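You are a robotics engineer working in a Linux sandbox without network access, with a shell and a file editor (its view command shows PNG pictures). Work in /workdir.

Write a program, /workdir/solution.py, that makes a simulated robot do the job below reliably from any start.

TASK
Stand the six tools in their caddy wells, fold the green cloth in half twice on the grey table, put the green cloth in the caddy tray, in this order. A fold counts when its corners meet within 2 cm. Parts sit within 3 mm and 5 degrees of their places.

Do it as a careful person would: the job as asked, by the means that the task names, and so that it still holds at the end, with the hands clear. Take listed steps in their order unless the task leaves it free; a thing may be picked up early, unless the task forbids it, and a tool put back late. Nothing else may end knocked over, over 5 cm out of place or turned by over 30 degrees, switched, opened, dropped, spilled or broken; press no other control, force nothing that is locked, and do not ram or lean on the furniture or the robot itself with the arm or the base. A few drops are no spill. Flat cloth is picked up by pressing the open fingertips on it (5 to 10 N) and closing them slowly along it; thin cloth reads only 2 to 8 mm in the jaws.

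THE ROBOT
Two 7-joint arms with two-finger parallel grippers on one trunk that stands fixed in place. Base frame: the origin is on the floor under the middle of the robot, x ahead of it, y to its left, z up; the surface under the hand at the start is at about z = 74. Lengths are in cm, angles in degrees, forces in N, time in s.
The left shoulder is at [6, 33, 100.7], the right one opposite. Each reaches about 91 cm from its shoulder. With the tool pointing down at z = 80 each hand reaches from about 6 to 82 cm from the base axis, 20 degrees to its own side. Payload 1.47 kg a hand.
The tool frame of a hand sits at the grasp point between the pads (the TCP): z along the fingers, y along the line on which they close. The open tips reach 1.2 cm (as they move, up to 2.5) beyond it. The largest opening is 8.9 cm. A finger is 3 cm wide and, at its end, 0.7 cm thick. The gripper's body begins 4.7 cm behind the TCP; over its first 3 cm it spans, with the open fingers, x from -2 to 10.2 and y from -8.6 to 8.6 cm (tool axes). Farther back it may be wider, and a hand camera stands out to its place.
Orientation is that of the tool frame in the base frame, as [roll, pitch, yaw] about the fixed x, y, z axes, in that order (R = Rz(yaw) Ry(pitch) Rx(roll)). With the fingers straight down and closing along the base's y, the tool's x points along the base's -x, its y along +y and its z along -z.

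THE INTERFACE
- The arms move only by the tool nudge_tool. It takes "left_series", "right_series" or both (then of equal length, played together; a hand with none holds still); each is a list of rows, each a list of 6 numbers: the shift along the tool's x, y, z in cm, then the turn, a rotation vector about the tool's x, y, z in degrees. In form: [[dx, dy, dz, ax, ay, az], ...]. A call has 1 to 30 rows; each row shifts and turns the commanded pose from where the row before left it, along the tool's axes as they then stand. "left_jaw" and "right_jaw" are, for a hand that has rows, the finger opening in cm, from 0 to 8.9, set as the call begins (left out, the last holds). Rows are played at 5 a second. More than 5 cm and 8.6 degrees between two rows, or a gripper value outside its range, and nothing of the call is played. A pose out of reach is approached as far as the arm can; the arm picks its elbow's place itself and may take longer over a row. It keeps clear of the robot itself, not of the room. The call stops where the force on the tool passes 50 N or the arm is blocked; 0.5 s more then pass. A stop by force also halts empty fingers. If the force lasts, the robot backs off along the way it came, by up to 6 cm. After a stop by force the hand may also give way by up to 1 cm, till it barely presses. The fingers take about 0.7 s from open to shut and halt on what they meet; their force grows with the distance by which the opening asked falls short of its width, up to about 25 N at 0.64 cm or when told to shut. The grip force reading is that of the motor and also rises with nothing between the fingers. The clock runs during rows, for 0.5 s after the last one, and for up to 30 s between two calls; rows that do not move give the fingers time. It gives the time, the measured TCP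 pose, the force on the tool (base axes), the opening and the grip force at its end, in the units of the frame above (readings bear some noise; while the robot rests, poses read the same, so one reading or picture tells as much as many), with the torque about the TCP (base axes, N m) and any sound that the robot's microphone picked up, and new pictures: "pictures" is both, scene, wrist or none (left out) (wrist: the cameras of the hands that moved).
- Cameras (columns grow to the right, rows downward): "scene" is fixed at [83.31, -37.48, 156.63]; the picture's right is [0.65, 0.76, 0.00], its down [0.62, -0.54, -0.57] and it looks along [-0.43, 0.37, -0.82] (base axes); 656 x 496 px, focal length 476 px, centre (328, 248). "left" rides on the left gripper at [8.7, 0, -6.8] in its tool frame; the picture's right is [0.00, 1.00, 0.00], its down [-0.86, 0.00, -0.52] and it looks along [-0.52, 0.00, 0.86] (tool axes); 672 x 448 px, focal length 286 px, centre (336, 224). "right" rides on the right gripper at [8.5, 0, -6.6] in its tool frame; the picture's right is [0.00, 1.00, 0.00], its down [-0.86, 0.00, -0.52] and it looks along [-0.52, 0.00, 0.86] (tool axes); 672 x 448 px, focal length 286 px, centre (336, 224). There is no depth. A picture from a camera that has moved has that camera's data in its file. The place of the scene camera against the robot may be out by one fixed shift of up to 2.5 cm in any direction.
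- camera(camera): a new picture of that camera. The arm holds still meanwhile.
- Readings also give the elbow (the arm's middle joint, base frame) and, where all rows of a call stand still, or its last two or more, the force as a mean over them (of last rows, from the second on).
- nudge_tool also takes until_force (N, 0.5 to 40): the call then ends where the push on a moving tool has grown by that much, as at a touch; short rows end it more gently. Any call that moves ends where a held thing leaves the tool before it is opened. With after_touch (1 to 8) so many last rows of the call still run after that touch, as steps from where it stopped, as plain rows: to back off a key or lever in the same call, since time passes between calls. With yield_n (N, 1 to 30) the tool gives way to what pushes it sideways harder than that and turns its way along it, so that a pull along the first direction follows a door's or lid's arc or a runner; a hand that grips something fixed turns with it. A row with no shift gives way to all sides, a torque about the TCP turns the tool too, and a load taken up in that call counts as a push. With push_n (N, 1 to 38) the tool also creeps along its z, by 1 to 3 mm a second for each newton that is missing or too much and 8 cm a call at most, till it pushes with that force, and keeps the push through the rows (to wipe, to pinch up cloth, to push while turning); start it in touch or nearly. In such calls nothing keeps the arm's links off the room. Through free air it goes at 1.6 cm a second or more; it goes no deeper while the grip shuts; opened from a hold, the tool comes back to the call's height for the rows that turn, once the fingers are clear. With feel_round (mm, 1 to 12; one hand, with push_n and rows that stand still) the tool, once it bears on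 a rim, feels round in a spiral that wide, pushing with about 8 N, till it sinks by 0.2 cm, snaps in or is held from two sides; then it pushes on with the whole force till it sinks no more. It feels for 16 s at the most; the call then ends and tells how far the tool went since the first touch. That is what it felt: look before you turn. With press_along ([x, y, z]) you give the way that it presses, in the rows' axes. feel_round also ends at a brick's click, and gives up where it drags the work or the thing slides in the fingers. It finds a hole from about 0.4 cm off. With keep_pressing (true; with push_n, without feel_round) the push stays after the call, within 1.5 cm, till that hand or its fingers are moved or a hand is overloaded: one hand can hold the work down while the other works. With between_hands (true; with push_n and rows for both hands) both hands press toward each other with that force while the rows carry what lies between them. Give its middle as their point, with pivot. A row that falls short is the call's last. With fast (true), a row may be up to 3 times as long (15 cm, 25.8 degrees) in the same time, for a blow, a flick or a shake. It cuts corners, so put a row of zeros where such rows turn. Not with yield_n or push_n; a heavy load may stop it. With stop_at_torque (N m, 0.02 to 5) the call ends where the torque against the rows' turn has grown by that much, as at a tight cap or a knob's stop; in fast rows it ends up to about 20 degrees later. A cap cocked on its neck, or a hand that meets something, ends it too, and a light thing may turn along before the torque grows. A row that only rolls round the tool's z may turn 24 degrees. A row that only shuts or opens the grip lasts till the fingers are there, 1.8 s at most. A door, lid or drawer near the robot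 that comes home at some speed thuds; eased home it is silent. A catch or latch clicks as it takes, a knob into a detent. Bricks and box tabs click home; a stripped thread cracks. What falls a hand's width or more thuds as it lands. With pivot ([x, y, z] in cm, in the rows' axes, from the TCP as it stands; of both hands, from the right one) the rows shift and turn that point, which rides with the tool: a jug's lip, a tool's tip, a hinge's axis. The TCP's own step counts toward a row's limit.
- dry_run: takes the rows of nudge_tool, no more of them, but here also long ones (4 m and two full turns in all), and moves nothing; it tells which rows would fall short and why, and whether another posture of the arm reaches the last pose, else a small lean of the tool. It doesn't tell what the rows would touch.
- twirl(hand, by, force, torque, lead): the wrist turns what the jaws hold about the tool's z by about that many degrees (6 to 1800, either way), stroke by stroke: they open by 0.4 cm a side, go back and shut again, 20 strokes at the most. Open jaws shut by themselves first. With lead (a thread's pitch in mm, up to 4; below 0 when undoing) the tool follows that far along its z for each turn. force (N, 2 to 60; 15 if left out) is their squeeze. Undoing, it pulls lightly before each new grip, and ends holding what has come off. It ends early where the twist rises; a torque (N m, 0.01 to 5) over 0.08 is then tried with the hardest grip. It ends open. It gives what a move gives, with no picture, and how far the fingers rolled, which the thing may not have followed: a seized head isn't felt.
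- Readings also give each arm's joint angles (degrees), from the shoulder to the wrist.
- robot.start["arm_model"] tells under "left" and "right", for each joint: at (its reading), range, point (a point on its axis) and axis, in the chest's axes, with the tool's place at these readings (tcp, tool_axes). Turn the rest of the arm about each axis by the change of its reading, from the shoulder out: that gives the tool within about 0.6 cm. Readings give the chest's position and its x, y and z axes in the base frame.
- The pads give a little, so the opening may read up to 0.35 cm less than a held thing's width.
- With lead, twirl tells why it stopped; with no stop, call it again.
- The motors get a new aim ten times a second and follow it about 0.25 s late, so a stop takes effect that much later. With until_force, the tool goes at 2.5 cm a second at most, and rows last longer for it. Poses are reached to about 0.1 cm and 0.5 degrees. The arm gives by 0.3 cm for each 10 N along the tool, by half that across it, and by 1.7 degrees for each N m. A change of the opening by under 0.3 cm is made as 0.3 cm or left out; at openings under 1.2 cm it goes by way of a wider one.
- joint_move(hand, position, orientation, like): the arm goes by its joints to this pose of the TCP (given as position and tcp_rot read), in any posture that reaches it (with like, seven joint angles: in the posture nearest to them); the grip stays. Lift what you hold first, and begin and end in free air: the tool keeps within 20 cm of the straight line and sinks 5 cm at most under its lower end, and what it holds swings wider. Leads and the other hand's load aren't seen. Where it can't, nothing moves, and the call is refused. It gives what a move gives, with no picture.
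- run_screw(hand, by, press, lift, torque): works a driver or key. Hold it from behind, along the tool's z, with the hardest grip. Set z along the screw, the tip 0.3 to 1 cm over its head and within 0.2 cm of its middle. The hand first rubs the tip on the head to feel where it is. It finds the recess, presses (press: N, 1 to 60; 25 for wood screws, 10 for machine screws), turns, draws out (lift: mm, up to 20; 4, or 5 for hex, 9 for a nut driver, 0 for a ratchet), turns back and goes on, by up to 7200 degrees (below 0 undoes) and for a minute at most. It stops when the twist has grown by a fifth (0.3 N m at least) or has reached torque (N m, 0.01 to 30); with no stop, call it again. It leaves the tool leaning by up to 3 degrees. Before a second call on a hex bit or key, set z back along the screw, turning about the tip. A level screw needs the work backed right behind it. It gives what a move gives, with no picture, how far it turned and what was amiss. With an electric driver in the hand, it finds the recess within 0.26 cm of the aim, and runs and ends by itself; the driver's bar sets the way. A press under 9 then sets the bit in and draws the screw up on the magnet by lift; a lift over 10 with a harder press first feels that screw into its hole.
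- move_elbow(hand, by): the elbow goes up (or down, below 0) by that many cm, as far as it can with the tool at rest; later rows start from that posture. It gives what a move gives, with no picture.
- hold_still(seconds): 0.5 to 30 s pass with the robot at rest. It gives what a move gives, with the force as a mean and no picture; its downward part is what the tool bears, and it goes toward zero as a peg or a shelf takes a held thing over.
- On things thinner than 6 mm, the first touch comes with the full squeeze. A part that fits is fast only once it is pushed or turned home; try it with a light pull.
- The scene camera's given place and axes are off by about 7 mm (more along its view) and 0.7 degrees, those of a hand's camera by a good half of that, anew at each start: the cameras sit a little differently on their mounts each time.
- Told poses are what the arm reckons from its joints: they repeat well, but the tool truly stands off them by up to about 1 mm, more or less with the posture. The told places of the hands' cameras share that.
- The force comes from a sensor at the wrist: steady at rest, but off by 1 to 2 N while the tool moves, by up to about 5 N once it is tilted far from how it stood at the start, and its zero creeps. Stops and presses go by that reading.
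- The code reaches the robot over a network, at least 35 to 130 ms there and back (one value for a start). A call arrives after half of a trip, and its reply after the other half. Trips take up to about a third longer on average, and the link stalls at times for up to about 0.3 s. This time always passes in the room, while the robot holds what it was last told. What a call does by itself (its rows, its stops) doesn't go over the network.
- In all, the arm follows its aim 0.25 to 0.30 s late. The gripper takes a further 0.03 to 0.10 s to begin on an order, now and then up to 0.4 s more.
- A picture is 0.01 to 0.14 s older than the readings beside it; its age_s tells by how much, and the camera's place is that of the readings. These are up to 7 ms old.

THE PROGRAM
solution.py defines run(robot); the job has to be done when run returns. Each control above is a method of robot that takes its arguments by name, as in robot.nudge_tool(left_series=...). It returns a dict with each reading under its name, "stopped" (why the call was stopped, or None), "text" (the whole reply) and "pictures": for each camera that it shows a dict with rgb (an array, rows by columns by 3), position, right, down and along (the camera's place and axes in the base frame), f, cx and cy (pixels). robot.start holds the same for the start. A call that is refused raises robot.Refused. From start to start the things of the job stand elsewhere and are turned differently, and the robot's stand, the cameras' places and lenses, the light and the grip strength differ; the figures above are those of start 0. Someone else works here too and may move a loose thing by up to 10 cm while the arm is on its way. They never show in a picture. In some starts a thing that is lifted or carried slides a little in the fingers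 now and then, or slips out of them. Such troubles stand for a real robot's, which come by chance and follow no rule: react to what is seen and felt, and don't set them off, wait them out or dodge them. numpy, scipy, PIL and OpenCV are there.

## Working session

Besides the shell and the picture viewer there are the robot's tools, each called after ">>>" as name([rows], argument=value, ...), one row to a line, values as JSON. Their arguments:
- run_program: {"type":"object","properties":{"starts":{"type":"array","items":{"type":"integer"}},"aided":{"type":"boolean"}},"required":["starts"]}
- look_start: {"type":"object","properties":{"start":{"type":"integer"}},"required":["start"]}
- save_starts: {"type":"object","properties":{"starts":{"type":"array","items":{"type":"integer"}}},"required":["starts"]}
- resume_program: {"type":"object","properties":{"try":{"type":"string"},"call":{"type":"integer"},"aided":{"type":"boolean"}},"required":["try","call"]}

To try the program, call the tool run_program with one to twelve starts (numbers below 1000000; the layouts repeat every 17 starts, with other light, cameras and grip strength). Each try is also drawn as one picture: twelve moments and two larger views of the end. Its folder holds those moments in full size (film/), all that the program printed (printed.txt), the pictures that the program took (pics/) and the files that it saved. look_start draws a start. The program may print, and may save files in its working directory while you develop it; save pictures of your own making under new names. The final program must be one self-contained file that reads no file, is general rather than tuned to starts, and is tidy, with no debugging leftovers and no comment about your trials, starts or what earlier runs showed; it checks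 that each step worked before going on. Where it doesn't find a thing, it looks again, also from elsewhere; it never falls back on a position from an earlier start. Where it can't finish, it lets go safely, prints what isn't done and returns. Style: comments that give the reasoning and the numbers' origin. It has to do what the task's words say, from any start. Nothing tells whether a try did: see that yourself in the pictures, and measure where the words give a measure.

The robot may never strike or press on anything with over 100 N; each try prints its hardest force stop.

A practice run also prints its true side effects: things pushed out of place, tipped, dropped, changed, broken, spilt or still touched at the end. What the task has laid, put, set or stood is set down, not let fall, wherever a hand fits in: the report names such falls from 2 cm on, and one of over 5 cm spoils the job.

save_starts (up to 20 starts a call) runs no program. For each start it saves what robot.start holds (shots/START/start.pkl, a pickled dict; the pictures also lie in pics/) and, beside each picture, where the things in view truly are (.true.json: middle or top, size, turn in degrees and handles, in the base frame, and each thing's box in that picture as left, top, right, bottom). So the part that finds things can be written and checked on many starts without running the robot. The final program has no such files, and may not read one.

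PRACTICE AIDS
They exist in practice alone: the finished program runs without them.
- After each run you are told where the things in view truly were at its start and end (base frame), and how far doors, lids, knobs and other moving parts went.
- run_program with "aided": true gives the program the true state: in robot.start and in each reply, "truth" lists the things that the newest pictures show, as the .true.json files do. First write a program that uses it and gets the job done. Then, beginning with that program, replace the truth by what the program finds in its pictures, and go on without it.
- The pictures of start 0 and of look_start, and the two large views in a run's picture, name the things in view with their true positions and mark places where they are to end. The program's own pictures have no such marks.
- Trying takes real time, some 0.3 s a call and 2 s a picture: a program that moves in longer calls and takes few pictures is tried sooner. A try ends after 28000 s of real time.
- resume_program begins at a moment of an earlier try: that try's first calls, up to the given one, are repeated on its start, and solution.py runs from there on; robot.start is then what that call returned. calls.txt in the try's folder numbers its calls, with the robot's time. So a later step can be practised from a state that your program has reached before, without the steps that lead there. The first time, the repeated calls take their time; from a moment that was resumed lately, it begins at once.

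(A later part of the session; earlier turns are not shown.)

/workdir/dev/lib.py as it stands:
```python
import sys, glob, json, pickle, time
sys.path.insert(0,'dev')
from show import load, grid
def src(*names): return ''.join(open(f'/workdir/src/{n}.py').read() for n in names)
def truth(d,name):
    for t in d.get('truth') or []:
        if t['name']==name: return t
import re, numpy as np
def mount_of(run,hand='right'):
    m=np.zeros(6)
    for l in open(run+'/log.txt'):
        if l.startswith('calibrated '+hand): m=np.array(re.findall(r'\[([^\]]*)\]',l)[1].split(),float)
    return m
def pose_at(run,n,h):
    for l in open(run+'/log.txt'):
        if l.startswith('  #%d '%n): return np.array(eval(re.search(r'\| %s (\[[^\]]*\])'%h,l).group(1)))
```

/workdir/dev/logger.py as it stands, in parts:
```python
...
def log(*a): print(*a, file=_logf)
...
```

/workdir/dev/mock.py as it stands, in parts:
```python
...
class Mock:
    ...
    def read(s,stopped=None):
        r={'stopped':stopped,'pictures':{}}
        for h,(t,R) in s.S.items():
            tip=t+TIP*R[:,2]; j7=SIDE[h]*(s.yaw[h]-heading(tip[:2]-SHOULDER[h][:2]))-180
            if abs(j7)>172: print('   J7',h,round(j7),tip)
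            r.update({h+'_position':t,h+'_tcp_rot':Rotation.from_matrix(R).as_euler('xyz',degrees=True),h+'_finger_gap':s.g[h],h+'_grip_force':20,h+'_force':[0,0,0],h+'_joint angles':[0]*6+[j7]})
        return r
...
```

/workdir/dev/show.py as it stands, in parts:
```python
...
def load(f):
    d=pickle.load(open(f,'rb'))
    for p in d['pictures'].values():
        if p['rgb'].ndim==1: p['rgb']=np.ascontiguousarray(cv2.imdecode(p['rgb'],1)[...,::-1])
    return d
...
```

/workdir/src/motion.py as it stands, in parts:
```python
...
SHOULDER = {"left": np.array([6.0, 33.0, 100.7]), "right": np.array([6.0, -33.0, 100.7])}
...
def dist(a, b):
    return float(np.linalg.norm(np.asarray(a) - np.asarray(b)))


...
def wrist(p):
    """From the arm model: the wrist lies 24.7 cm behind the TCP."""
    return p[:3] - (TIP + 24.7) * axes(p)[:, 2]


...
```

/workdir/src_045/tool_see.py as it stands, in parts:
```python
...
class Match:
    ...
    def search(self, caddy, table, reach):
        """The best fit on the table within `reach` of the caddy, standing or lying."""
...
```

>>> resume_program(try="037_start0", call=101, aided=true)

```text
start 0: the program ran to its end; ended at 382 s after 46 calls; force stops 0; side effects: cc cloth is still touched; picture: runs/047_start0/film.png
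truly, at the start (base frame, cm): putty pot middle [41.5, 10.2, 76.9], turned -91.0 degrees; lens fluid bottle middle [42.1, 17.2, 77.4], turned -91.0 degrees; air blower middle [32.6, 14.3, 79.8], turned -91.0 degrees; red lens brush middle [32.2, 20.8, 78.8], turned -91.0 degrees; screen spray middle [33.0, 7.6, 79.5], turned -91.0 degrees; swab tube middle [41.2, 22.5, 78.5], turned -91.0 degrees; green cloth middle [52.0, -23.1, 75.6], its own corners [[56.9, -13.6, 74.1], [49.6, -18.9, 74.1], [45.6, -36.6, 74.1], [61.5, -19.9, 74.1]], 27% lying open; grey table top [63.5, -37.2, 74.0], turned -90.0 degrees; caddy tray top [37.4, 14.8, 74.4], turned -91.0 degrees; cleaning caddy middle [42.4, 14.7, 75.2], turned -91.0 degrees; thumb nut middle [51.3, 44.2, 83.6], turned -90.0 degrees; scrap tray middle [53.5, 35.5, 75.2], turned -90.0 degrees; battery cell middle [51.3, 47.1, 78.1], turned -90.0 degrees; contact lid middle [51.3, 50.5, 82.2], turned -90.0 degrees; cell frame middle [51.3, 50.5, 81.0], turned -90.0 degrees; scorched cell middle [51.3, 49.4, 78.1], turned -90.0 degrees
truly, at the end (base frame, cm): putty pot middle [41.5, 10.2, 76.9], turned -91.0 degrees; lens fluid bottle middle [42.1, 17.2, 77.4], turned -91.0 degrees; air blower middle [32.6, 14.3, 79.8], turned -91.0 degrees; red lens brush middle [32.2, 20.8, 78.8], turned -91.0 degrees; screen spray middle [33.0, 7.6, 79.5], turned -91.0 degrees; swab tube middle [41.2, 22.5, 78.5], turned -91.0 degrees; green cloth middle [31.5, 9.5, 84.8], its own corners [[32.9, 10.9, 95.1], [33.3, 10.4, 95.1], [34.6, 8.7, 93.7], [32.7, 11.0, 93.0]], 11% lying open; grey table top [63.5, -37.2, 74.0], turned -90.0 degrees; caddy tray top [37.4, 14.8, 74.4], turned -91.0 degrees; cleaning caddy middle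 [42.4, 14.7, 75.2], turned -91.0 degrees; scrap tray middle [53.5, 35.5, 75.2], turned -90.0 degrees; thumb nut middle [51.3, 56.8, 83.6], turned -90.0 degrees; thumb nut middle [51.3, 44.2, 83.6], turned -90.0 degrees; contact lid middle [51.3, 50.5, 82.2], turned -90.0 degrees; cell frame middle [51.3, 50.5, 81.0], turned -90.0 degrees; new cell middle [51.3, 65.5, 77.7], turned -90.0 degrees
```

```bash
cd /workdir; grep -vE '^  #|^      ' runs/047_start0/log.txt
```

```text
work area 28.5 -11
  corners [[-7.8, 15.7, 0.6], [-7.7, -15.7, 0.3], [-7.7, 15.9, 0.1], [-7.6, -15.6, 0.1]]
== fold1 504 [16.13 31.79  0.48] MEET [0.2, 0.5, 31.3, 31.4, 31.5, 31.6] [42.81  4.18] 1
** edge 23.544363214583694 24.5 [-0.7  0.   0.1]
  at edge -24.696511435577396 90.5 [  50.44 -295.27]
  same right 1.0
  PINCH r B 9.4 closing off diag 42 lean 0
  corners [[-7.4, -15.2, 0.2], [-7.3, -15.2, 0.1], [-7.6, 16.0, -0.7], [-7.5, 14.9, -2.1]]
== fold1 477 [16.04 30.08  0.79] MEET [0.1, 1.8, 30.2, 30.2, 31.2, 31.2] [67.73 -3.72] 12
  at edge 2.798734757080968 0.999999999999998 [ 23.09 -55.72]
  same right 1.0
** gripped 2 0.41 19
  corners [[-6.1, 7.7, 2.2], [-7.9, 7.5, 0.7], [-7.9, 7.4, 0.2], [-7.9, 7.4, 0.1]]
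== fold2 252 [15.91 16.09  0.48] MEET [0.1, 0.5, 0.6, 2.4, 2.7, 2.8] [67.5   3.43] 24
  at edge -28.322485372904918 135.50000000000003 [ 257.09 -261.9 ]
  same right 1.0
  PINCH r C 8.8 closing off diag 37 lean 0
  corners [[-5.7, 7.8, 1.5], [-7.1, 6.9, -1.5], [-7.2, 6.6, -2.0], [-6.6, 6.1, -2.8]]
== fold2 251 [15.96 16.26  1.38] MEET [0.6, 1.1, 1.7, 3.4, 4.0, 4.7] [ 70.41 -10.83] 31
  at edge 4.130506679949171 0.999999999999999 [ 23.09 -55.68]
  tray plan 8.08350031507757 0.7087400721255128 [ 24.98   3.06  96.02 -46.05   0.     0.  ] [ 41.34  18.83  76.8  -46.05 -12.15 -10.58] 43.949999999999996
  same right 1.0
** gripped 4 0.53 39
** lay MEET [0.6, 2.1, 2.2, 2.6, 3.1, 3.1] 43
** lay MEET [0.6, 2.1, 2.3, 2.5, 3.1, 3.1] 44
** lay MEET [0.6, 2.1, 2.3, 2.6, 3.1, 3.2] 45
SETBACK the right arm doesn't get there
SETBACK deviation
```

```bash
cd /workdir && grep -E '^  #|  cloth|>' runs/047_start0/log.txt | sed -n '14,80p' | cut -c1-200; python3 dev/show.py 4 0.7 047_start0:12-46:r
```

```text
  #12 nudge w82 t286.6 right_jaw=8.9  | r [30.86, -53.55, 103.98, -179.87, 18.0, 0.23] 19 F[0.0, 0.1, -0.3] g8.87 0.0 j7 8.4
      cloth [[52.5, -60.1, 74.2], [21.3, -60.8, 73.3], [22.4, -60.7, 71.9], [52.5, -60.0, 74.1]] 0.49 75.0
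  #13 nudge w87 t290.4 right_jaw=7.0  | r [30.63, -55.61, 87.91, -269.07, 9.7, -0.14] 15 F[0.2, -0.1, -0.2] g7.0 0.0 j7 87.9
      cloth [[52.5, -60.1, 74.2], [21.3, -60.8, 73.3], [22.4, -60.7, 71.9], [52.5, -60.0, 74.1]] 0.49 75.0
  #14 nudge w89 t292.8   | r [19.84, -55.71, 78.36, -268.96, 65.49, 1.31] 8 F[0.4, 0.1, 0.0] g7.0 0.1 j7 11.8
  #15 nudge w101 t299.1 until_force=4  | r [25.16, -55.72, 76.81, -268.96, 64.69, 1.3] 13 F[0.3, -0.1, -0.1] g7.0 0.1 j7 18.7
      cloth [[52.5, -60.1, 74.2], [21.6, -60.9, 75.5], [21.4, -60.4, 74.1], [52.5, -60.0, 74.1]] 0.5 76.1
  #16 nudge w107 t300.6 right_jaw=5.0  | r [24.43, -55.69, 76.23, -269.17, 65.1, 0.69] 1 F[0.2, 0.0, 0.0] g5.0 0.0 j7 16.0
  #17 nudge w112 t302.0 right_jaw=3.2  | r [23.81, -55.7, 75.54, -268.86, 64.68, 1.41] 1 F[0.2, 0.0, -0.2] g3.2 0.0 j7 14.8
  #18 nudge w119 t303.4 right_jaw=1.5  | r [23.37, -55.74, 74.72, -268.67, 65.09, 1.26] 1 F[0.3, 0.1, -0.2] g1.48 0.1 j7 12.5
  #19 nudge w128 t304.9 right_jaw=0.0  | r [23.13, -55.69, 74.2, -269.82, 65.1, 0.83] 1 F[0.7, -0.4, 1.2] g0.41 5.7 j7 12.3
      cloth [[52.2, -60.2, 74.2], [20.9, -60.9, 74.9], [21.8, -60.2, 72.9], [52.3, -60.1, 74.1]] 0.5 75.3
  #20 nudge w157 t310.0   | r [49.45, -55.19, 75.76, -268.77, -39.99, -1.07] 22 F[0.5, -0.2, -0.4] g0.36 4.4 j7 95.0
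  #21 nudge w162 t311.0 right_jaw=2.0  | r [49.45, -55.19, 75.76, -268.67, -39.98, -1.14] 1 F[0.3, -0.1, -0.6] g1.96 0.1 j7 95.0
  #22 nudge w167 t312.3   | r [53.48, -55.1, 75.99, -268.74, -40.09, -0.99] 3 F[0.2, -0.1, -0.9] g1.96 0.1 j7 89.4
  #23 nudge w168 t313.6   | r [53.49, -55.08, 79.97, -268.77, -39.99, -1.07] 3 F[-0.1, 0.2, -0.7] g1.96 0.0 j7 88.7
  #24 nudge w174 t318.9 right_jaw=8.9  | r [38.37, -55.26, 98.04, -179.93, 18.1, -0.17] 23 F[0.3, 0.1, -0.4] g8.87 0.0 j7 12.2
      cloth [[52.3, -60.2, 74.2], [52.3, -60.3, 74.7], [50.5, -60.5, 76.2], [52.3, -60.2, 74.1]] 0.26 76.4
  #25 nudge w177 t320.8 right_jaw=4.0  | r [45.09, -53.66, 84.93, -179.6, -0.1, 0.1] 6 F[0.3, 0.1, -0.4] g4.0 0.1 j7 18.9
      cloth [[52.3, -60.2, 74.2], [52.3, -60.3, 74.7], [50.5, -60.5, 76.2], [52.3, -60.2, 74.1]] 0.26 76.4
  #26 nudge w180 t324.9 until_force=4 right_jaw=4.0  | r [45.09, -53.6, 76.49, -179.6, -0.1, 0.1] 6 F[0.1, 0.0, -0.4] g4.0 0.0 j7 20.9
  #27 nudge w187 t327.0 until_force=3 TOUCH | r [45.13, -53.59, 74.32, -179.6, -0.1, 0.1] 7 F[0.1, -0.2, 1.0] g4.0 0.0 j7 21.5
  #28 nudge w189 t327.9 push_n=4  | r [45.12, -53.6, 74.3, -179.6, -0.0, 0.1] 1 F[0.1, -0.2, 1.9] g4.0 0.5 j7 21.4
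  #29 nudge w228 t334.3 push_n=4  | r [29.34, -55.47, 74.27, -315.0, 0.28, -0.14] 28 F[1.2, 1.1, 5.7] g4.0 0.4 j7 142.6
  #30 nudge w233 t335.6   | r [29.24, -55.52, 78.11, -315.0, 0.21, -0.21] 3 F[0.2, 0.0, -0.5] g4.0 0.0 j7 139.8
  #31 nudge w239 t341.0 right_jaw=8.9  | r [27.39, -55.51, 97.97, -179.8, 18.0, 0.06] 24 F[0.2, -0.2, -0.3] g8.87 0.0 j7 6.4
      cloth [[20.3, -56.1, 72.0], [20.1, -55.8, 72.5], [20.5, -54.2, 75.5], [21.1, -56.0, 71.2]] 0.26 76.3
  #32 nudge w243 t344.6   | l [21.9, 62.03, 103.95, 149.8, -0.06, -0.31] 14 F[0.3, 0.1, -0.2] g1.48 0.1 j7 -53.4
  #33 nudge w247 t348.3 right_jaw=7.0  | r [30.59, -55.57, 87.87, -269.21, 9.9, 0.24] 15 F[0.1, 0.1, -0.5] g7.0 0.1 j7 94.0
      cloth [[20.3, -56.1, 72.0], [20.1, -55.8, 72.5], [20.5, -54.2, 75.5], [21.1, -56.0, 71.2]] 0.26 76.3
  #34 nudge w250 t350.8   | r [19.77, -55.83, 78.47, -268.64, 64.88, 1.42] 8 F[0.1, -0.2, -0.1] g7.0 0.0 j7 12.1
  #35 nudge w265 t357.1 until_force=4  | r [25.18, -55.6, 76.89, -269.14, 64.99, 0.85] 13 F[0.4, -0.3, 0.3] g7.0 0.1 j7 18.0
      cloth [[19.8, -56.0, 75.6], [19.8, -55.7, 76.0], [21.2, -54.2, 77.0], [21.6, -55.9, 74.8]] 0.26 77.0
  #36 nudge w274 t358.6 right_jaw=5.0  | r [24.33, -55.66, 76.22, -268.99, 65.18, 1.52] 1 F[0.0, -0.1, -0.1] g5.0 0.0 j7 15.7
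  #37 nudge w279 t359.5 right_jaw=3.2  | r [23.88, -55.68, 75.49, -269.24, 64.9, 0.74] 1 F[0.1, 0.0, -0.1] g3.2 0.0 j7 14.4
  #38 nudge w288 t360.9 right_jaw=1.5  | r [23.35, -55.62, 74.81, -268.74, 64.89, 1.31] 1 F[0.3, -0.1, 0.0] g1.51 0.8 j7 12.6
  #39 nudge w297 t362.0 right_jaw=0.0  | r [23.32, -55.7, 74.44, -268.77, 65.79, 1.16] 1 F[0.9, 0.9, 6.4] g0.53 25.0 j7 11.4
      cloth [[19.8, -56.1, 75.8], [19.6, -55.8, 76.0], [20.9, -53.6, 75.6], [21.7, -56.0, 74.9]] 0.26 76.2
  #40 nudge w343 t366.5   | r [37.26, -55.52, 105.59, -269.2, -0.8, 0.09] 19 F[0.3, -0.1, -0.7] g0.48 24.9 j7 88.9
      cloth [[37.2, -55.9, 109.4], [37.3, -55.7, 109.5], [37.4, -53.4, 108.1], [37.1, -55.8, 107.4]] 0.07 109.5
  #41 nudge w404 t373.2   | r [31.55, -7.25, 106.24, -95.4, -0.1, 0.01] 30 F[0.1, -0.1, -1.0] g0.48 24.9 j7 -5.6
  #42 nudge w434 t377.3   | r [24.91, 2.97, 96.17, -46.0, 0.07, 0.07] 17 F[0.3, 0.0, -0.6] g0.48 24.9 j7 -36.7
      cloth [[24.7, 3.2, 100.1], [25.1, 2.7, 100.1], [26.5, 1.1, 98.7], [24.7, 3.5, 98.0]] 0.08 100.1
  #43 nudge w445 t378.6   | r [25.32, 3.42, 93.12, -46.1, 0.14, -0.0] 3 F[0.2, 0.1, -0.5] g0.48 24.7 j7 -36.1
      cloth [[25.1, 3.6, 97.0], [25.5, 3.2, 97.0], [26.9, 1.5, 95.7], [25.1, 3.9, 94.9]] 0.08 97.0
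  #44 nudge w457 t380.1   | r [29.35, 7.26, 92.8, -46.1, 0.07, 0.07] 4 F[0.2, -0.1, -0.5] g0.48 24.7 j7 -40.8
      cloth [[29.2, 7.5, 96.7], [29.6, 7.0, 96.7], [31.0, 5.4, 95.3], [29.1, 7.8, 94.6]] 0.08 96.7
  #45 nudge w468 t381.4   | r [32.09, 9.93, 91.65, -45.7, -4.22, -4.12] 3 F[0.1, 0.1, -0.8] g0.48 24.6 j7 -45.7
      cloth [[32.2, 10.4, 95.5], [32.6, 10.0, 95.5], [33.9, 8.2, 94.2], [32.0, 10.6, 93.4]] 0.11 95.5
  #46 nudge w478 t382.3   | r [32.68, 10.39, 91.22, -45.89, -4.95, -4.66] 5 F[0.3, -0.2, -0.9] g0.48 25.1 j7 -43.8
      > right hand out of reach, approached as far as the arm can: row 1 (row 1: joint 1 at its end (1 is at the shoulder); short by 0.6 cm and 1.0 degrees)
      cloth [[32.9, 10.9, 95.1], [33.2, 10.5, 95.1], [34.5, 8.7, 93.7], [32.6, 11.1, 93.0]] 0.11 95.1
16
```

View /workdir/viz/a.png

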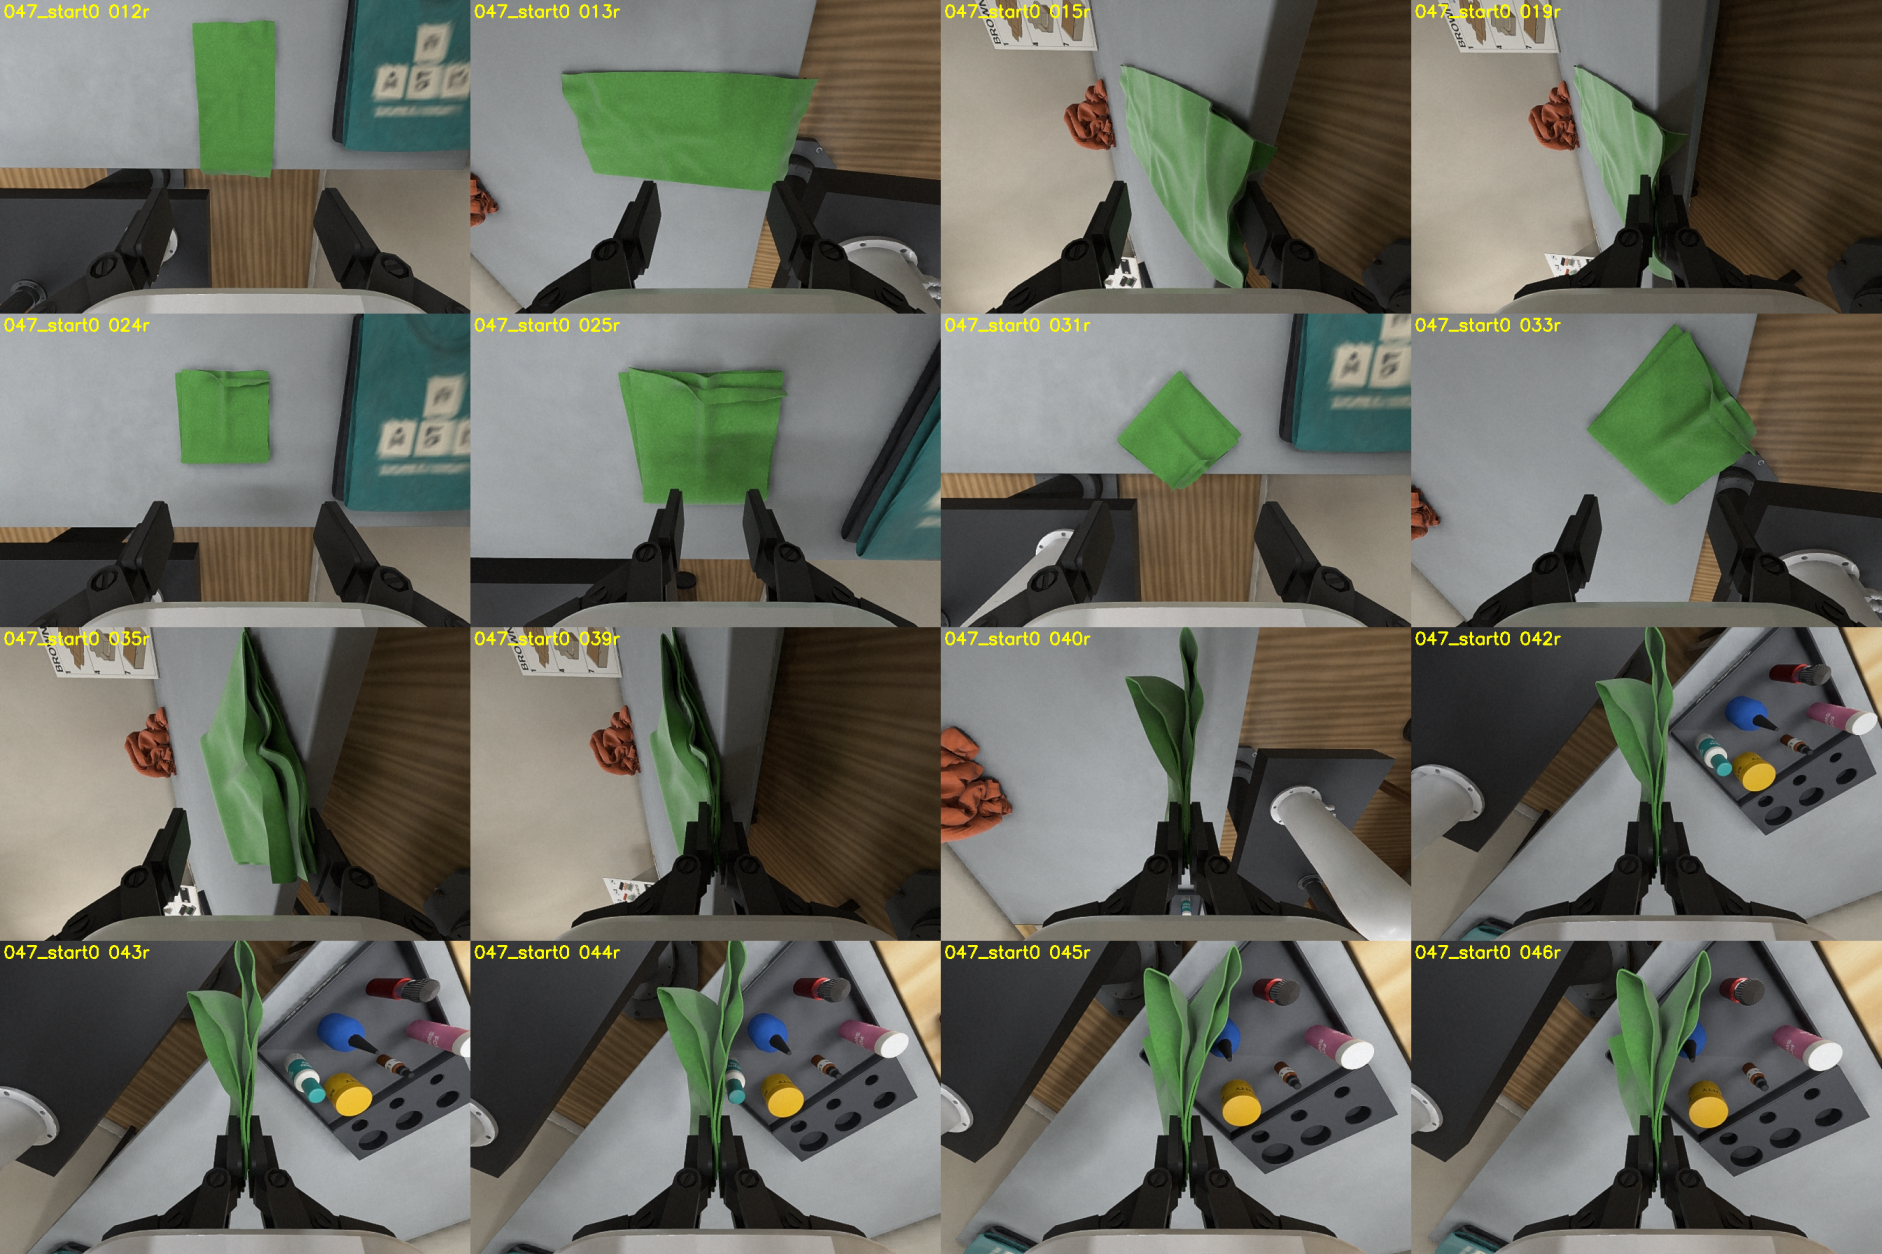

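```bash
cd /workdir && python3 - <<'E'
import sys; sys.path.insert(0,'dev')
from lib import *
for f in sorted(glob.glob('runs/047_start0/r*.pkl')):
    d=pickle.load(open(f,'rb')); print(f[-7:-4], d['right_position'], d['right_joint angles'], d['right_elbow'])
d=pickle.load(open('shots/0/start.pkl','rb')); m=d['arm_model']['right']
for k,v in m.items(): print(k,v)
E
S=600 python3 dev/crop.py 3 047_start0:15,19,25,33,35,39:r
```

```text
001 [40.22, -28.0, 106.37] [65.5, -54.8, -35.6, 138.5, -40.8, 77.5, 44.1] [-0.11, -53.8, 121.1]
006 [47.29, -36.88, 87.31] [89.1, -61.4, -80.4, 131.1, -62.1, 78.3, 39.6] [10.8, -58.4, 115.5]
012 [30.09, -53.56, 106.36] [39.5, -83.3, -41.4, 136.5, -49.2, 97.5, 8.4] [-13.9, -53.89, 108.01]
013 [30.21, -55.6, 90.37] [24.8, -67.4, -63.9, 151.2, -56.8, 72.1, 87.9] [-15.8, -48.19, 114.11]
015 [22.9, -55.77, 77.88] [-33.6, -98.4, -131.0, 163.3, -72.6, 50.8, 18.7] [-19.9, -20.49, 93.02]
019 [20.86, -55.72, 75.25] [-35.7, -97.1, -133.7, 160.2, -70.3, 51.7, 12.3] [-19.5, -19.39, 93.5]
024 [37.59, -55.25, 100.42] [49.1, -81.8, -55.2, 136.4, -62.2, 89.0, 12.2] [-9.51, -57.39, 107.81]
025 [45.09, -53.66, 87.43] [73.5, -71.2, -80.0, 124.7, -68.8, 87.3, 18.9] [3.21, -60.78, 111.01]
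031 [26.62, -55.51, 100.35] [36.4, -99.3, -45.4, 144.9, -58.3, 104.1, 6.4] [-15.49, -53.48, 99.61]
033 [30.16, -55.58, 90.33] [31.8, -81.8, -65.1, 150.0, -64.9, 85.0, 94.0] [-15.92, -52.21, 107.11]
035 [22.91, -55.63, 77.95] [-34.2, -97.9, -131.7, 163.7, -72.6, 50.3, 18.0] [-19.8, -20.2, 93.18]
039 [21.04, -55.74, 75.46] [-35.8, -97.9, -133.6, 160.0, -70.0, 52.4, 11.4] [-19.29, -19.41, 93.13]
040 [37.29, -55.52, 108.09] [49.7, -47.0, -55.7, 112.8, -37.4, 97.4, 88.9] [-3.2, -50.59, 122.9]
042 [24.91, 2.97, 98.67] [147.0, -46.1, -65.8, 124.1, -41.7, 81.7, -36.7] [25.09, -39.71, 122.59]
043 [25.31, 3.42, 95.62] [148.6, -46.3, -70.3, 126.5, -44.3, 77.7, -36.1] [25.59, -39.2, 122.2]
044 [29.35, 7.26, 95.3] [159.1, -43.6, -81.7, 116.1, -44.6, 76.8, -40.8] [26.2, -35.21, 122.4]
045 [32.27, 10.11, 94.14] [173.5, -46.1, -94.2, 101.9, -42.9, 83.0, -45.7] [27.81, -30.21, 120.7]
046 [32.9, 10.59, 93.7] [175.4, -51.6, -92.7, 99.0, -47.1, 86.9, -43.8] [29.48, -29.6, 118.72]
at [88.35, -38.72, -61.4, 128.2, -34.51, 75.73, -137.11]
range [[-175.0, 175.0], [-116.0, 118.0], [-175.0, 175.0], [-3.0, 181.0], [-175.0, 175.0], [-95.0, 178.0], [-175.0, 175.0]]
point [[6.0, -33.0, 0.0], [6.0, -33.0, 0.0], [5.47, -51.32, 22.86], [10.14, -49.49, 24.43], [38.58, -29.02, 22.15], [38.58, -29.02, 22.15], [44.13, -23.85, 12.45]]
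axis [[0.0, 0.0, 1.0], [-0.9996, 0.0287, 0.0], [-0.018, -0.6253, 0.7802], [-0.4588, 0.6985, 0.5492], [0.7093, 0.6602, -0.2471], [-0.6813, 0.732, 0.0003], [-0.0006, -0.0002, -1.0]]
slides [False, False, False, False, False, False, False]
tcp [44.13, -23.85, -2.53]
tool_axes [[-1.0, -0.0009, 0.0006], [-0.0009, 1.0, -0.0002], [-0.0006, -0.0002, -1.0]]
6
```

View /workdir/viz/a.png

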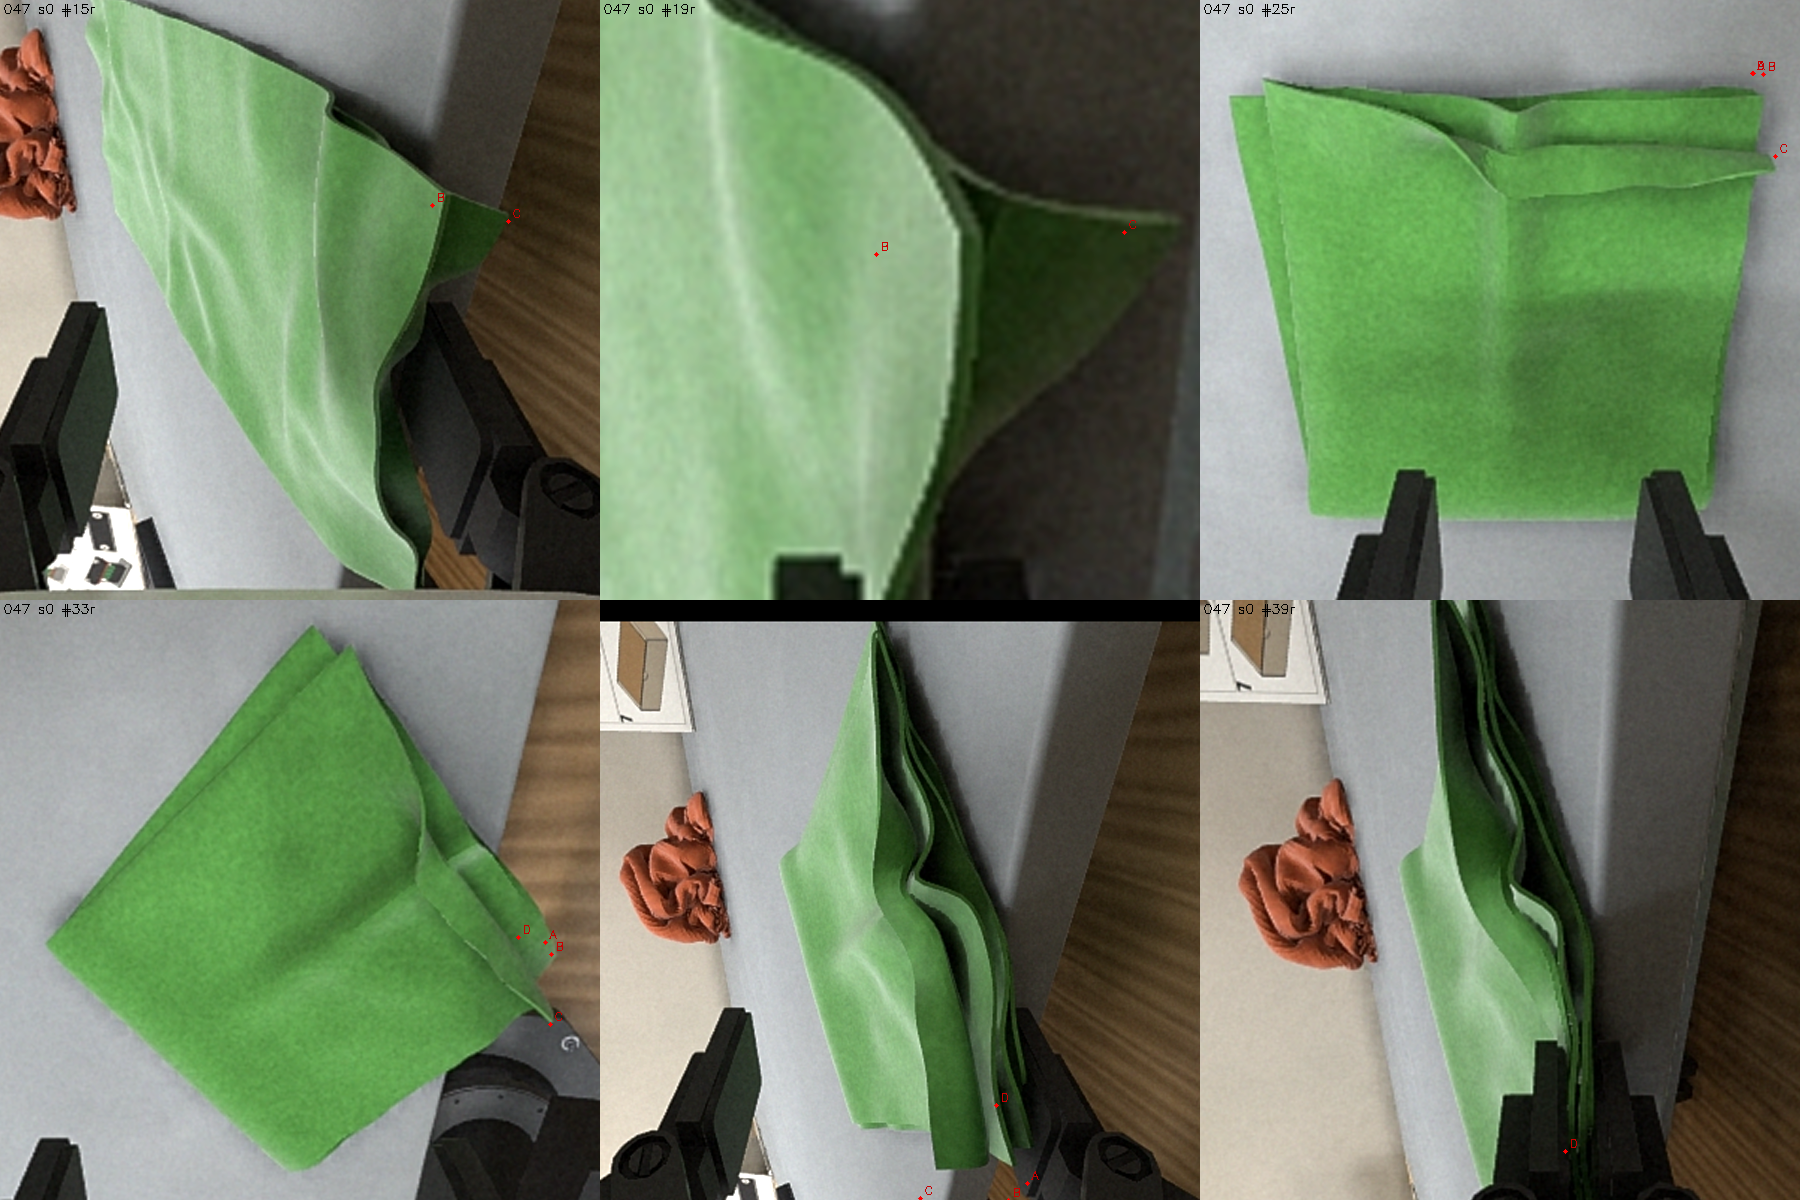

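```bash
cd /workdir && grep -h -oE '(left|right) hand out of reach[^(]*\(row [0-9]+: [^;]*' runs/029_*/log.txt runs/03[3-7]_*/log.txt | sed -E 's/ out of reach.*row [0-9]+://' | sort | uniq -c | sort -rn | head; grep -c "doesn't get" runs/03[3-7]_*/log.txt | grep -v ':0'; grep -E -B4 "doesn't get" runs/037_start14/log.txt | cut -c1-330 | head -12
```

```text
     51 right hand the arm would meet the robot's body
      9 right hand joint 6, 7 at its end (1 is at the shoulder)
      6 left hand the arm would meet the other arm
      4 right hand joint 4 at its end (1 is at the shoulder)
      1 right hand joint 1, 6 at its end (1 is at the shoulder)
      1 left hand the arm is stretched
runs/033_start6/log.txt:1
runs/033_start7/log.txt:1
runs/036_start1/log.txt:1
runs/036_start8/log.txt:1
runs/037_start14/log.txt:4
  #48 nudge w223 t121.8   | l [40.82, -26.12, 75.35, 141.4, 0.06, 0.08] 2 F[-0.3, 0.4, -0.1] g3.18 0.1 j7 20.1 | r [27.54, -41.74, 76.97, -218.6, -0.12, -0.16] 2 F[0.4, 0.0, -0.1] g3.18 0.1 j7 70.3
      > right hand out of reach, approached as far as the arm can: row 1 (row 1: the arm would meet the robot's body; short by 0.7 cm and 0.0 degrees)
  #49 nudge w225 t122.7 until_force=4 left_jaw=4.2 right_jaw=4.2  | l [41.23, -25.71, 75.95, 141.4, 0.14, 0.02] 2 F[-0.2, 0.2, -0.2] g4.2 0.1 j7 19.6 | r [27.55, -41.74, 76.97, -218.7, -0.13, -0.16] 2 F[0.5, 0.0, 0.1] g4.2 0.1 j7 70.3
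      > right hand out of reach, approached as far as the arm can: row 1 (row 1: the arm would meet the robot's body; short by 0.6 cm and 0.0 degrees)
SETBACK a hand doesn't get to the cloth
--
  #61 nudge w244 t147.1   | l [40.99, -26.14, 75.0, 142.1, -0.08, 0.06] 2 F[0.0, 0.5, 0.3] g3.18 0.1 j7 20.9 | r [27.47, -41.62, 76.68, -218.3, -0.16, 0.12] 2 F[0.3, 0.0, -0.1] g3.18 0.1 j7 71.0
      > right hand out of reach, approached as far as the arm can: row 1 (row 1: the arm would meet the robot's body; short by 0.6 cm and 0.0 degrees)
  #62 nudge w245 t148.1 until_force=4 left_jaw=4.2 right_jaw=4.2  | l [41.29, -25.63, 75.77, 141.6, 0.0, 0.0] 2 F[-0.1, 0.4, 0.0] g4.2 0.1 j7 20.0 | r [27.47, -41.62, 76.68, -218.3, -0.16, 0.12] 2 F[0.3, 0.2, -0.2] g4.2 0.1 j7 71.0
      > right hand out of reach, approached as far as the arm can: row 1 (row 1: the arm would meet the robot's body; short by 0.6 cm and 0.0 degrees)
SETBACK a hand doesn't get to the cloth
--
```

```bash
cd /workdir && python3 - <<'E'
import sys; sys.path.insert(0,'dev')
from lib import *
np.set_printoptions(precision=1, suppress=True)
exec(src('motion'))
bad={};ok=[]
for f in sorted(glob.glob('runs/02[5-9]_*/log.txt')+glob.glob('runs/03[0-7]_*/log.txt')):
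    L=open(f).read().split('\n')
    for i,l in enumerate(L):
        m=re.search(r'\| r (\[[^\]]*\])',l)
        if not m: continue
        p=np.array(eval(m.group(1))); nxt=L[i+1]
        w=wrist(p); d=dist(w,SHOULDER['right']); dp=dist(p[:2],SHOULDER['right'][:2])
        if 'right hand out of reach' in nxt:
            why=re.search(r'\(row \d+: ([^;(]*)',nxt).group(1)
            bad.setdefault((f.split('/')[1],why),[]).append((l.split()[0],p,round(d,1),round(dp,1)))
        elif d<25.5: ok.append((round(d,1),round(dp,1),p))
for k,v in bad.items(): print(k,len(v),v[0],v[-1][0])
ok.sort(key=lambda o:o[0]); print(len(ok)); 
for o in ok[:14]: print(o)
E
```

```text
('025_start10', "the arm would meet the robot's body") 1 ('#198', array([  25.4,  -35.8,   74.8, -181.9,   -0.1,   -0.1]), 19.7, 19.6) #198
('025_start2', "the arm would meet the robot's body") 2 ('#245', array([  25.5,  -35.9,   74.9, -180. ,    0.2,   -0.2]), 19.6, 19.7) #281
('028_start5', "the arm would meet the robot's body") 3 ('#147', array([  32.1,  -37.4,   75. , -269.6,   20. ,    0.2]), 17.4, 26.4) #150
('029_start2', 'joint 4 at its end ') 4 ('#239', array([  28.7,  -42.7,   75.6, -270.1,   20.2,   -0.2]), 16.4, 24.7) #243
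('029_start3', "the arm would meet the robot's body") 9 ('#148', array([  30.9,  -42.3,   75. , -269.8,   19.6,    0.2]), 18.3, 26.6) #157
('029_start5', "the arm would meet the robot's body") 8 ('#158', array([  28.4,  -44. ,   76. , -270.2,   19.8,    0. ]), 17.2, 25.0) #166
('029_start6', "the arm would meet the robot's body") 1 ('#291', array([  31.6,  -42.4,   75. , -270.1,   19.9,   -0.3]), 18.8, 27.3) #291
('029_start7', 'joint 6, 7 at its end ') 4 ('#214', array([  43.8,   -2.9,  101.8, -179. ,    6.2,    8.7]), 51.6, 48.3) #227
('029_start8', 'joint 6, 7 at its end ') 5 ('#189', array([  45. ,  -43.3,   91.8, -249.9,    3.1,   -0.3]), 43.0, 40.4) #201
('033_start11', "the arm would meet the robot's body") 2 ('#173', array([  32.5,  -43. ,   76. , -270.2,   19.9,   -0.1]), 19.9, 28.3) #175
('036_start0', "the arm would meet the robot's body") 3 ('#111', array([  33.9,  -31.3,   75.1, -270.2,   20.2,    9.9]), 18.7, 27.9) #114
('036_start10', "the arm would meet the robot's body") 3 ('#149', array([  34.1,  -30.9,   75.3, -270. ,   20. ,    9.8]), 19.0, 28.2) #152
('036_start3', "the arm would meet the robot's body") 3 ('#141', array([  34.2,  -31.1,   75.2, -269.9,   20. ,    9.8]), 19.1, 28.2) #144
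('036_start6', "the arm would meet the robot's body") 3 ('#105', array([  34. ,  -31. ,   75.3, -270.3,   20.1,    9.8]), 18.9, 28.1) #108
('036_start7', "the arm would meet the robot's body") 3 ('#101', array([  34. ,  -30.8,   75.2, -270.4,   20.2,    9.9]), 18.8, 28.1) #104
('036_start8', 'joint 1, 6 at its end ') 1 ('#122', array([  56.9,  -30.4,   91.4, -209.1,   -8.2,    4.6]), 57.5, 50.9) #122
('037_start14', "the arm would meet the robot's body") 16 ('#42', array([  26.8,  -42.7,   78.6, -218.6,   -0.1,   -0.2]), 23.5, 22.9) #88
1931
(16.0, 24.4, array([  28.5,  -42.5,   75.2, -269.7,   20.2,   -0.4]))
(16.2, 24.4, array([  28.4,  -42.6,   75. , -270.3,   20. ,   -0.1]))
(16.2, 13.8, array([  14.8,  -43.7,   82. , -224.2,    0. ,   -0.1]))
(16.2, 13.8, array([  14.8,  -43.6,   82. , -224.2,    0.1,    0. ]))
(16.4, 24.6, array([  28.6,  -42.7,   74.9, -270.1,   20. ,   -0. ]))
(16.4, 24.5, array([  28.5,  -42.7,   75. , -269.9,   20.1,    0.2]))
(16.4, 14.1, array([  17. ,  -41.9,   81.9, -224.2,    0.1,   -0.1]))
(16.6, 25.7, array([  31.4,  -36.7,   75.1, -270.1,   19.8,    0.1]))
(16.6, 24.4, array([  28.6,  -42.4,   79.1, -269.7,   20.1,   -0.4]))
(16.8, 24.4, array([  28.5,  -42.6,   79. , -270.3,   19.9,   -0. ]))
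(16.9, 24.6, array([  28.6,  -42.7,   79. , -270. ,   20.1,    0.2]))
(16.9, 14.8, array([  19.3,  -39.6,   82. , -224.1,    0.4,   -0.1]))
(17.0, 25.7, array([  31.4,  -36.7,   79.1, -270.3,   20. ,   -0.1]))
(17.2, 25.0, array([  28.4,  -44. ,   75. , -270.2,   19.9,    0.1]))
```

```bash
cd /workdir && python3 - <<'E'
import sys; sys.path.insert(0,'dev')
from lib import *
for f in sorted(glob.glob('runs/037_start14/r*.pkl'))[4:16]:
    d=pickle.load(open(f,'rb')); print(f[-7:-4], d['right_position'], d['right_joint angles'], d['right_elbow'])
E
grep -h -A1 "move_e\|move_ " runs/0*/log.txt | head -5; grep -c joint runs/03[67]*/log.txt | grep -v :0
```

```text
007 [44.49, 7.96, 94.58] [-92.5, -26.1, 130.6, 95.9, 21.3, 67.8, 98.2] [10.7, -17.19, 125.51]
008 [37.91, -28.95, 114.38] [-100.0, 61.3, 148.6, 125.7, -43.6, 97.9, 50.3] [4.59, -56.68, 118.69]
009 [35.99, -29.28, 87.51] [-101.3, 64.3, 114.5, 152.5, -57.2, 78.0, 66.3] [5.71, -58.89, 115.4]
038 [34.87, -28.68, 114.4] [-111.1, 60.2, 154.8, 129.3, -36.1, 94.7, 46.0] [-0.2, -55.29, 119.41]
039 [23.88, -27.19, 120.32] [-114.2, 62.2, 172.1, 122.6, -24.2, 108.9, 51.7] [-2.99, -54.69, 119.01]
040 [23.85, -27.19, 120.41] [-114.0, 62.1, 172.0, 122.3, -24.2, 109.0, 51.4] [-2.9, -54.72, 118.99]
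041 [26.88, -42.47, 87.45] [-134.4, 94.6, 120.1, 163.2, -62.2, 102.4, 69.4] [-11.29, -57.21, 100.99]
051 [24.07, -27.38, 114.49] [-101.6, 71.9, 168.3, 134.3, -30.2, 109.1, 61.9] [1.79, -58.9, 114.71]
052 [24.04, -27.16, 120.3] [-100.9, 63.9, 169.7, 121.5, -29.1, 113.6, 60.2] [2.4, -56.81, 118.19]
053 [24.04, -27.18, 120.4] [-101.1, 63.6, 170.0, 121.4, -29.3, 113.8, 60.4] [2.3, -56.72, 118.4]
054 [26.88, -42.35, 87.38] [-135.0, 93.3, 120.0, 163.3, -61.7, 101.1, 68.6] [-11.6, -57.0, 101.7]
064 [23.99, -27.2, 114.34] [-98.6, 72.3, 168.1, 134.4, -31.2, 110.3, 64.5] [3.11, -59.2, 114.5]
runs/036_start1/log.txt:2
runs/036_start8/log.txt:3
```

```bash
cd /workdir && python3 - <<'E'
import sys; sys.path.insert(0,'dev')
from lib import *
for s in range(0,17,2):
    d=pickle.load(open(f'shots/{s}/start.pkl','rb')); print(s, d['left_joint angles'], d['right_joint angles'])
# branch of each arm at the last picture of the runs
for run in sorted(glob.glob('runs/029_*')+glob.glob('runs/037_*')):
    fs=sorted(glob.glob(run+'/r[0-9]*.pkl')); J=[pickle.load(open(f,'rb')) for f in fs[::max(1,len(fs)//14)]]
    print(run[5:], 'R',''.join('+' if d['right_joint angles'][1]>0 else '-' for d in J),'L',''.join('+' if d['left_joint angles'][1]>0 else '-' for d in J), 'j3R %d..%d'%(min(d['right_joint angles'][2] for d in J),max(d['right_joint angles'][2] for d in J)), 'j1R max %d'%max(d['right_joint angles'][0] for d in J))
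E
grep -A3 -E "joint " runs/036_start1/log.txt | cut -c1-260 | head
```

```text
0 [39.6, -13.6, -13.8, 121.8, -3.4, 71.5, -152.8] [88.4, -38.7, -61.4, 128.2, -34.5, 75.7, -137.1]
2 [60.7, -21.0, -21.6, 118.0, -7.7, 81.7, -138.6] [97.7, -29.3, -67.5, 120.0, -28.0, 74.0, -138.5]
4 [24.1, 3.0, 11.5, 107.7, -0.7, 69.4, -144.1] [-60.4, -33.9, 37.1, 121.4, 19.8, 87.1, 150.7]
6 [40.5, -7.9, -12.0, 118.9, -1.7, 68.9, -150.6] [81.3, -28.3, -49.1, 123.1, -21.6, 77.1, -139.1]
8 [22.9, -2.7, 2.1, 117.7, 0.1, 64.9, -155.0] [77.5, -36.6, -44.8, 123.5, -25.0, 84.8, -138.8]
10 [40.0, -7.9, 1.0, 105.4, 0.2, 82.5, -138.8] [69.8, -30.7, -59.7, 120.3, -26.9, 77.8, -160.0]
12 [29.0, 1.6, 5.3, 111.0, -0.2, 67.5, -145.7] [73.7, -44.9, -40.0, 122.7, -27.1, 94.2, -139.1]
14 [37.2, -22.4, -15.8, 125.4, -6.1, 76.3, -156.0] [-66.3, 29.8, 88.3, 105.3, -30.8, 75.9, -150.0]
16 [38.4, -19.0, -15.6, 126.5, -5.3, 71.9, -154.7] [78.4, -36.5, -47.2, 127.4, -26.4, 80.4, -137.8]
029_start0 R --------++--+-+ L -+-+-+++--+-+-+ j3R -43..-5 j1R max 70
029_start1 R ---------------- L --+-+--+++--+--+ j3R -21..20 j1R max -18
029_start10 R ---------------- L -+++++++--+--+-- j3R -44..35 j1R max 61
029_start11 R ---+----------- L --+-+--+++--+-+ j3R -60..-22 j1R max 108
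029_start2 R ---+++++++++--- L ------------+-- j3R -157..33 j1R max 126
029_start3 R -------------- L --+-+--+++---- j3R -43..10 j1R max 54
029_start4 R ----+--+++---+-+ L -+++--------++-- j3R -18..33 j1R max 49
029_start5 R -+---------------- L --++-+++++-++-++-- j3R -77..-24 j1R max 65
029_start6 R ---------------- L --+-+--+++--++++ j3R -105..-11 j1R max 95
029_start7 R ---+------------ L --+-+--+++--+--- j3R -110..88 j1R max 108
029_start8 R --------------- L --+-+--+++--+-+ j3R -52..75 j1R max 53
029_start9 R ------------++-- L -++++++++++----- j3R -154..-13 j1R max 117
037_start0 R -++--------++++ L ---+-+++--+---- j3R -140..-13 j1R max 153
037_start10 R --+------+-++---- L ---+-----+-++---- j3R -60..4 j1R max 75
037_start12 R -+-++-------------- L ------+---+-+--+-+- j3R -102..-9 j1R max 106
037_start13 R -+--+------+---++++---+--- L ------+-+-++---++++------- j3R -96..-1 j1R max 106
037_start14 R +-+--+++++++++++++++++++++ L ------+---+---+---+---+--- j3R 114..172 j1R max -92
037_start15 R --+------+--+-- L ---++++--++---- j3R -72..18 j1R max 80
037_start16 R --+-----++-+++- L ---+++++--+---- j3R -148..-28 j1R max 152
037_start2 R -+-++------+------++++++++ L ------+-+-++---++++------- j3R -140..-5 j1R max 152
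037_start3 R --+-------++--- L ---+--++--++--- j3R -67..23 j1R max 71
037_start6 R --+-------+++- L ---+-++--+---- j3R -140..-6 j1R max 153
037_start7 R -+-++----------- L ------+-+-+-+-+- j3R -98..-12 j1R max 114
037_start8 R -+-++---------+-+++------- L ------+--+-+-++-+++------- j3R -51..5 j1R max 67
  #97 joint w616 t262.3 hand=left position=[42, 28, 106] orientation=[180, 0, 180] like=[29.0, -0.6, 4.1, 107.4, 0.1, 73.3, -146.7]  | l [42.01, 28.04, 103.5, 0.1, 0.1, 0.0] 0 F[-0.1, -0.5, -0.2] g4.54 0.1 j7 -161.9
  #98 nudge w618 t266.4   | l [29.97, 45.03, 103.96, 119.9, 0.05, -0.09] 17 F[-0.1, -0.2, 0.0] g4.54 0.0 j7 -73.4
  #99 nudge w620 t268.2   | r [51.35, -37.69, 98.01, -181.4, -0.1, 0.2] 6 F[0.1, -0.1, 0.0] g4.46 0.0 j7 -5.5
  #100 joint w623 t272.2 hand=right position=[42, -28, 106] orientation=[180, 0, 180] like=[-91.9, -21.6, 63.5, 110.4, 19.5, 80.2, 146.4]  | r [42.01, -28.0, 103.45, -359.9, -0.0, 0.0] 0 F[0.1, 0.0, 0.2] g4.46 0.0 j7 154.0
  #101 nudge w627 t278.5   | r [32.91, -47.01, 104.07, -150.0, 0.07, 0.27] 28 F[0.2, -0.2, 0.1] g4.46 0.2 j7 -54.7
  #102 nudge w629 t280.8 right_jaw=8.9  | r [36.05, -37.38, 97.89, -180.1, 17.8, -0.03] 8 F[0.3, -0.4, 0.4] g8.89 0.1 j7 -20.9
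      cloth [[50.7, -22.2, 74.1], [49.1, -53.8, 74.1], [49.6, -52.4, 74.3], [47.7, -21.3, 74.6]] 0.51 75.4
```

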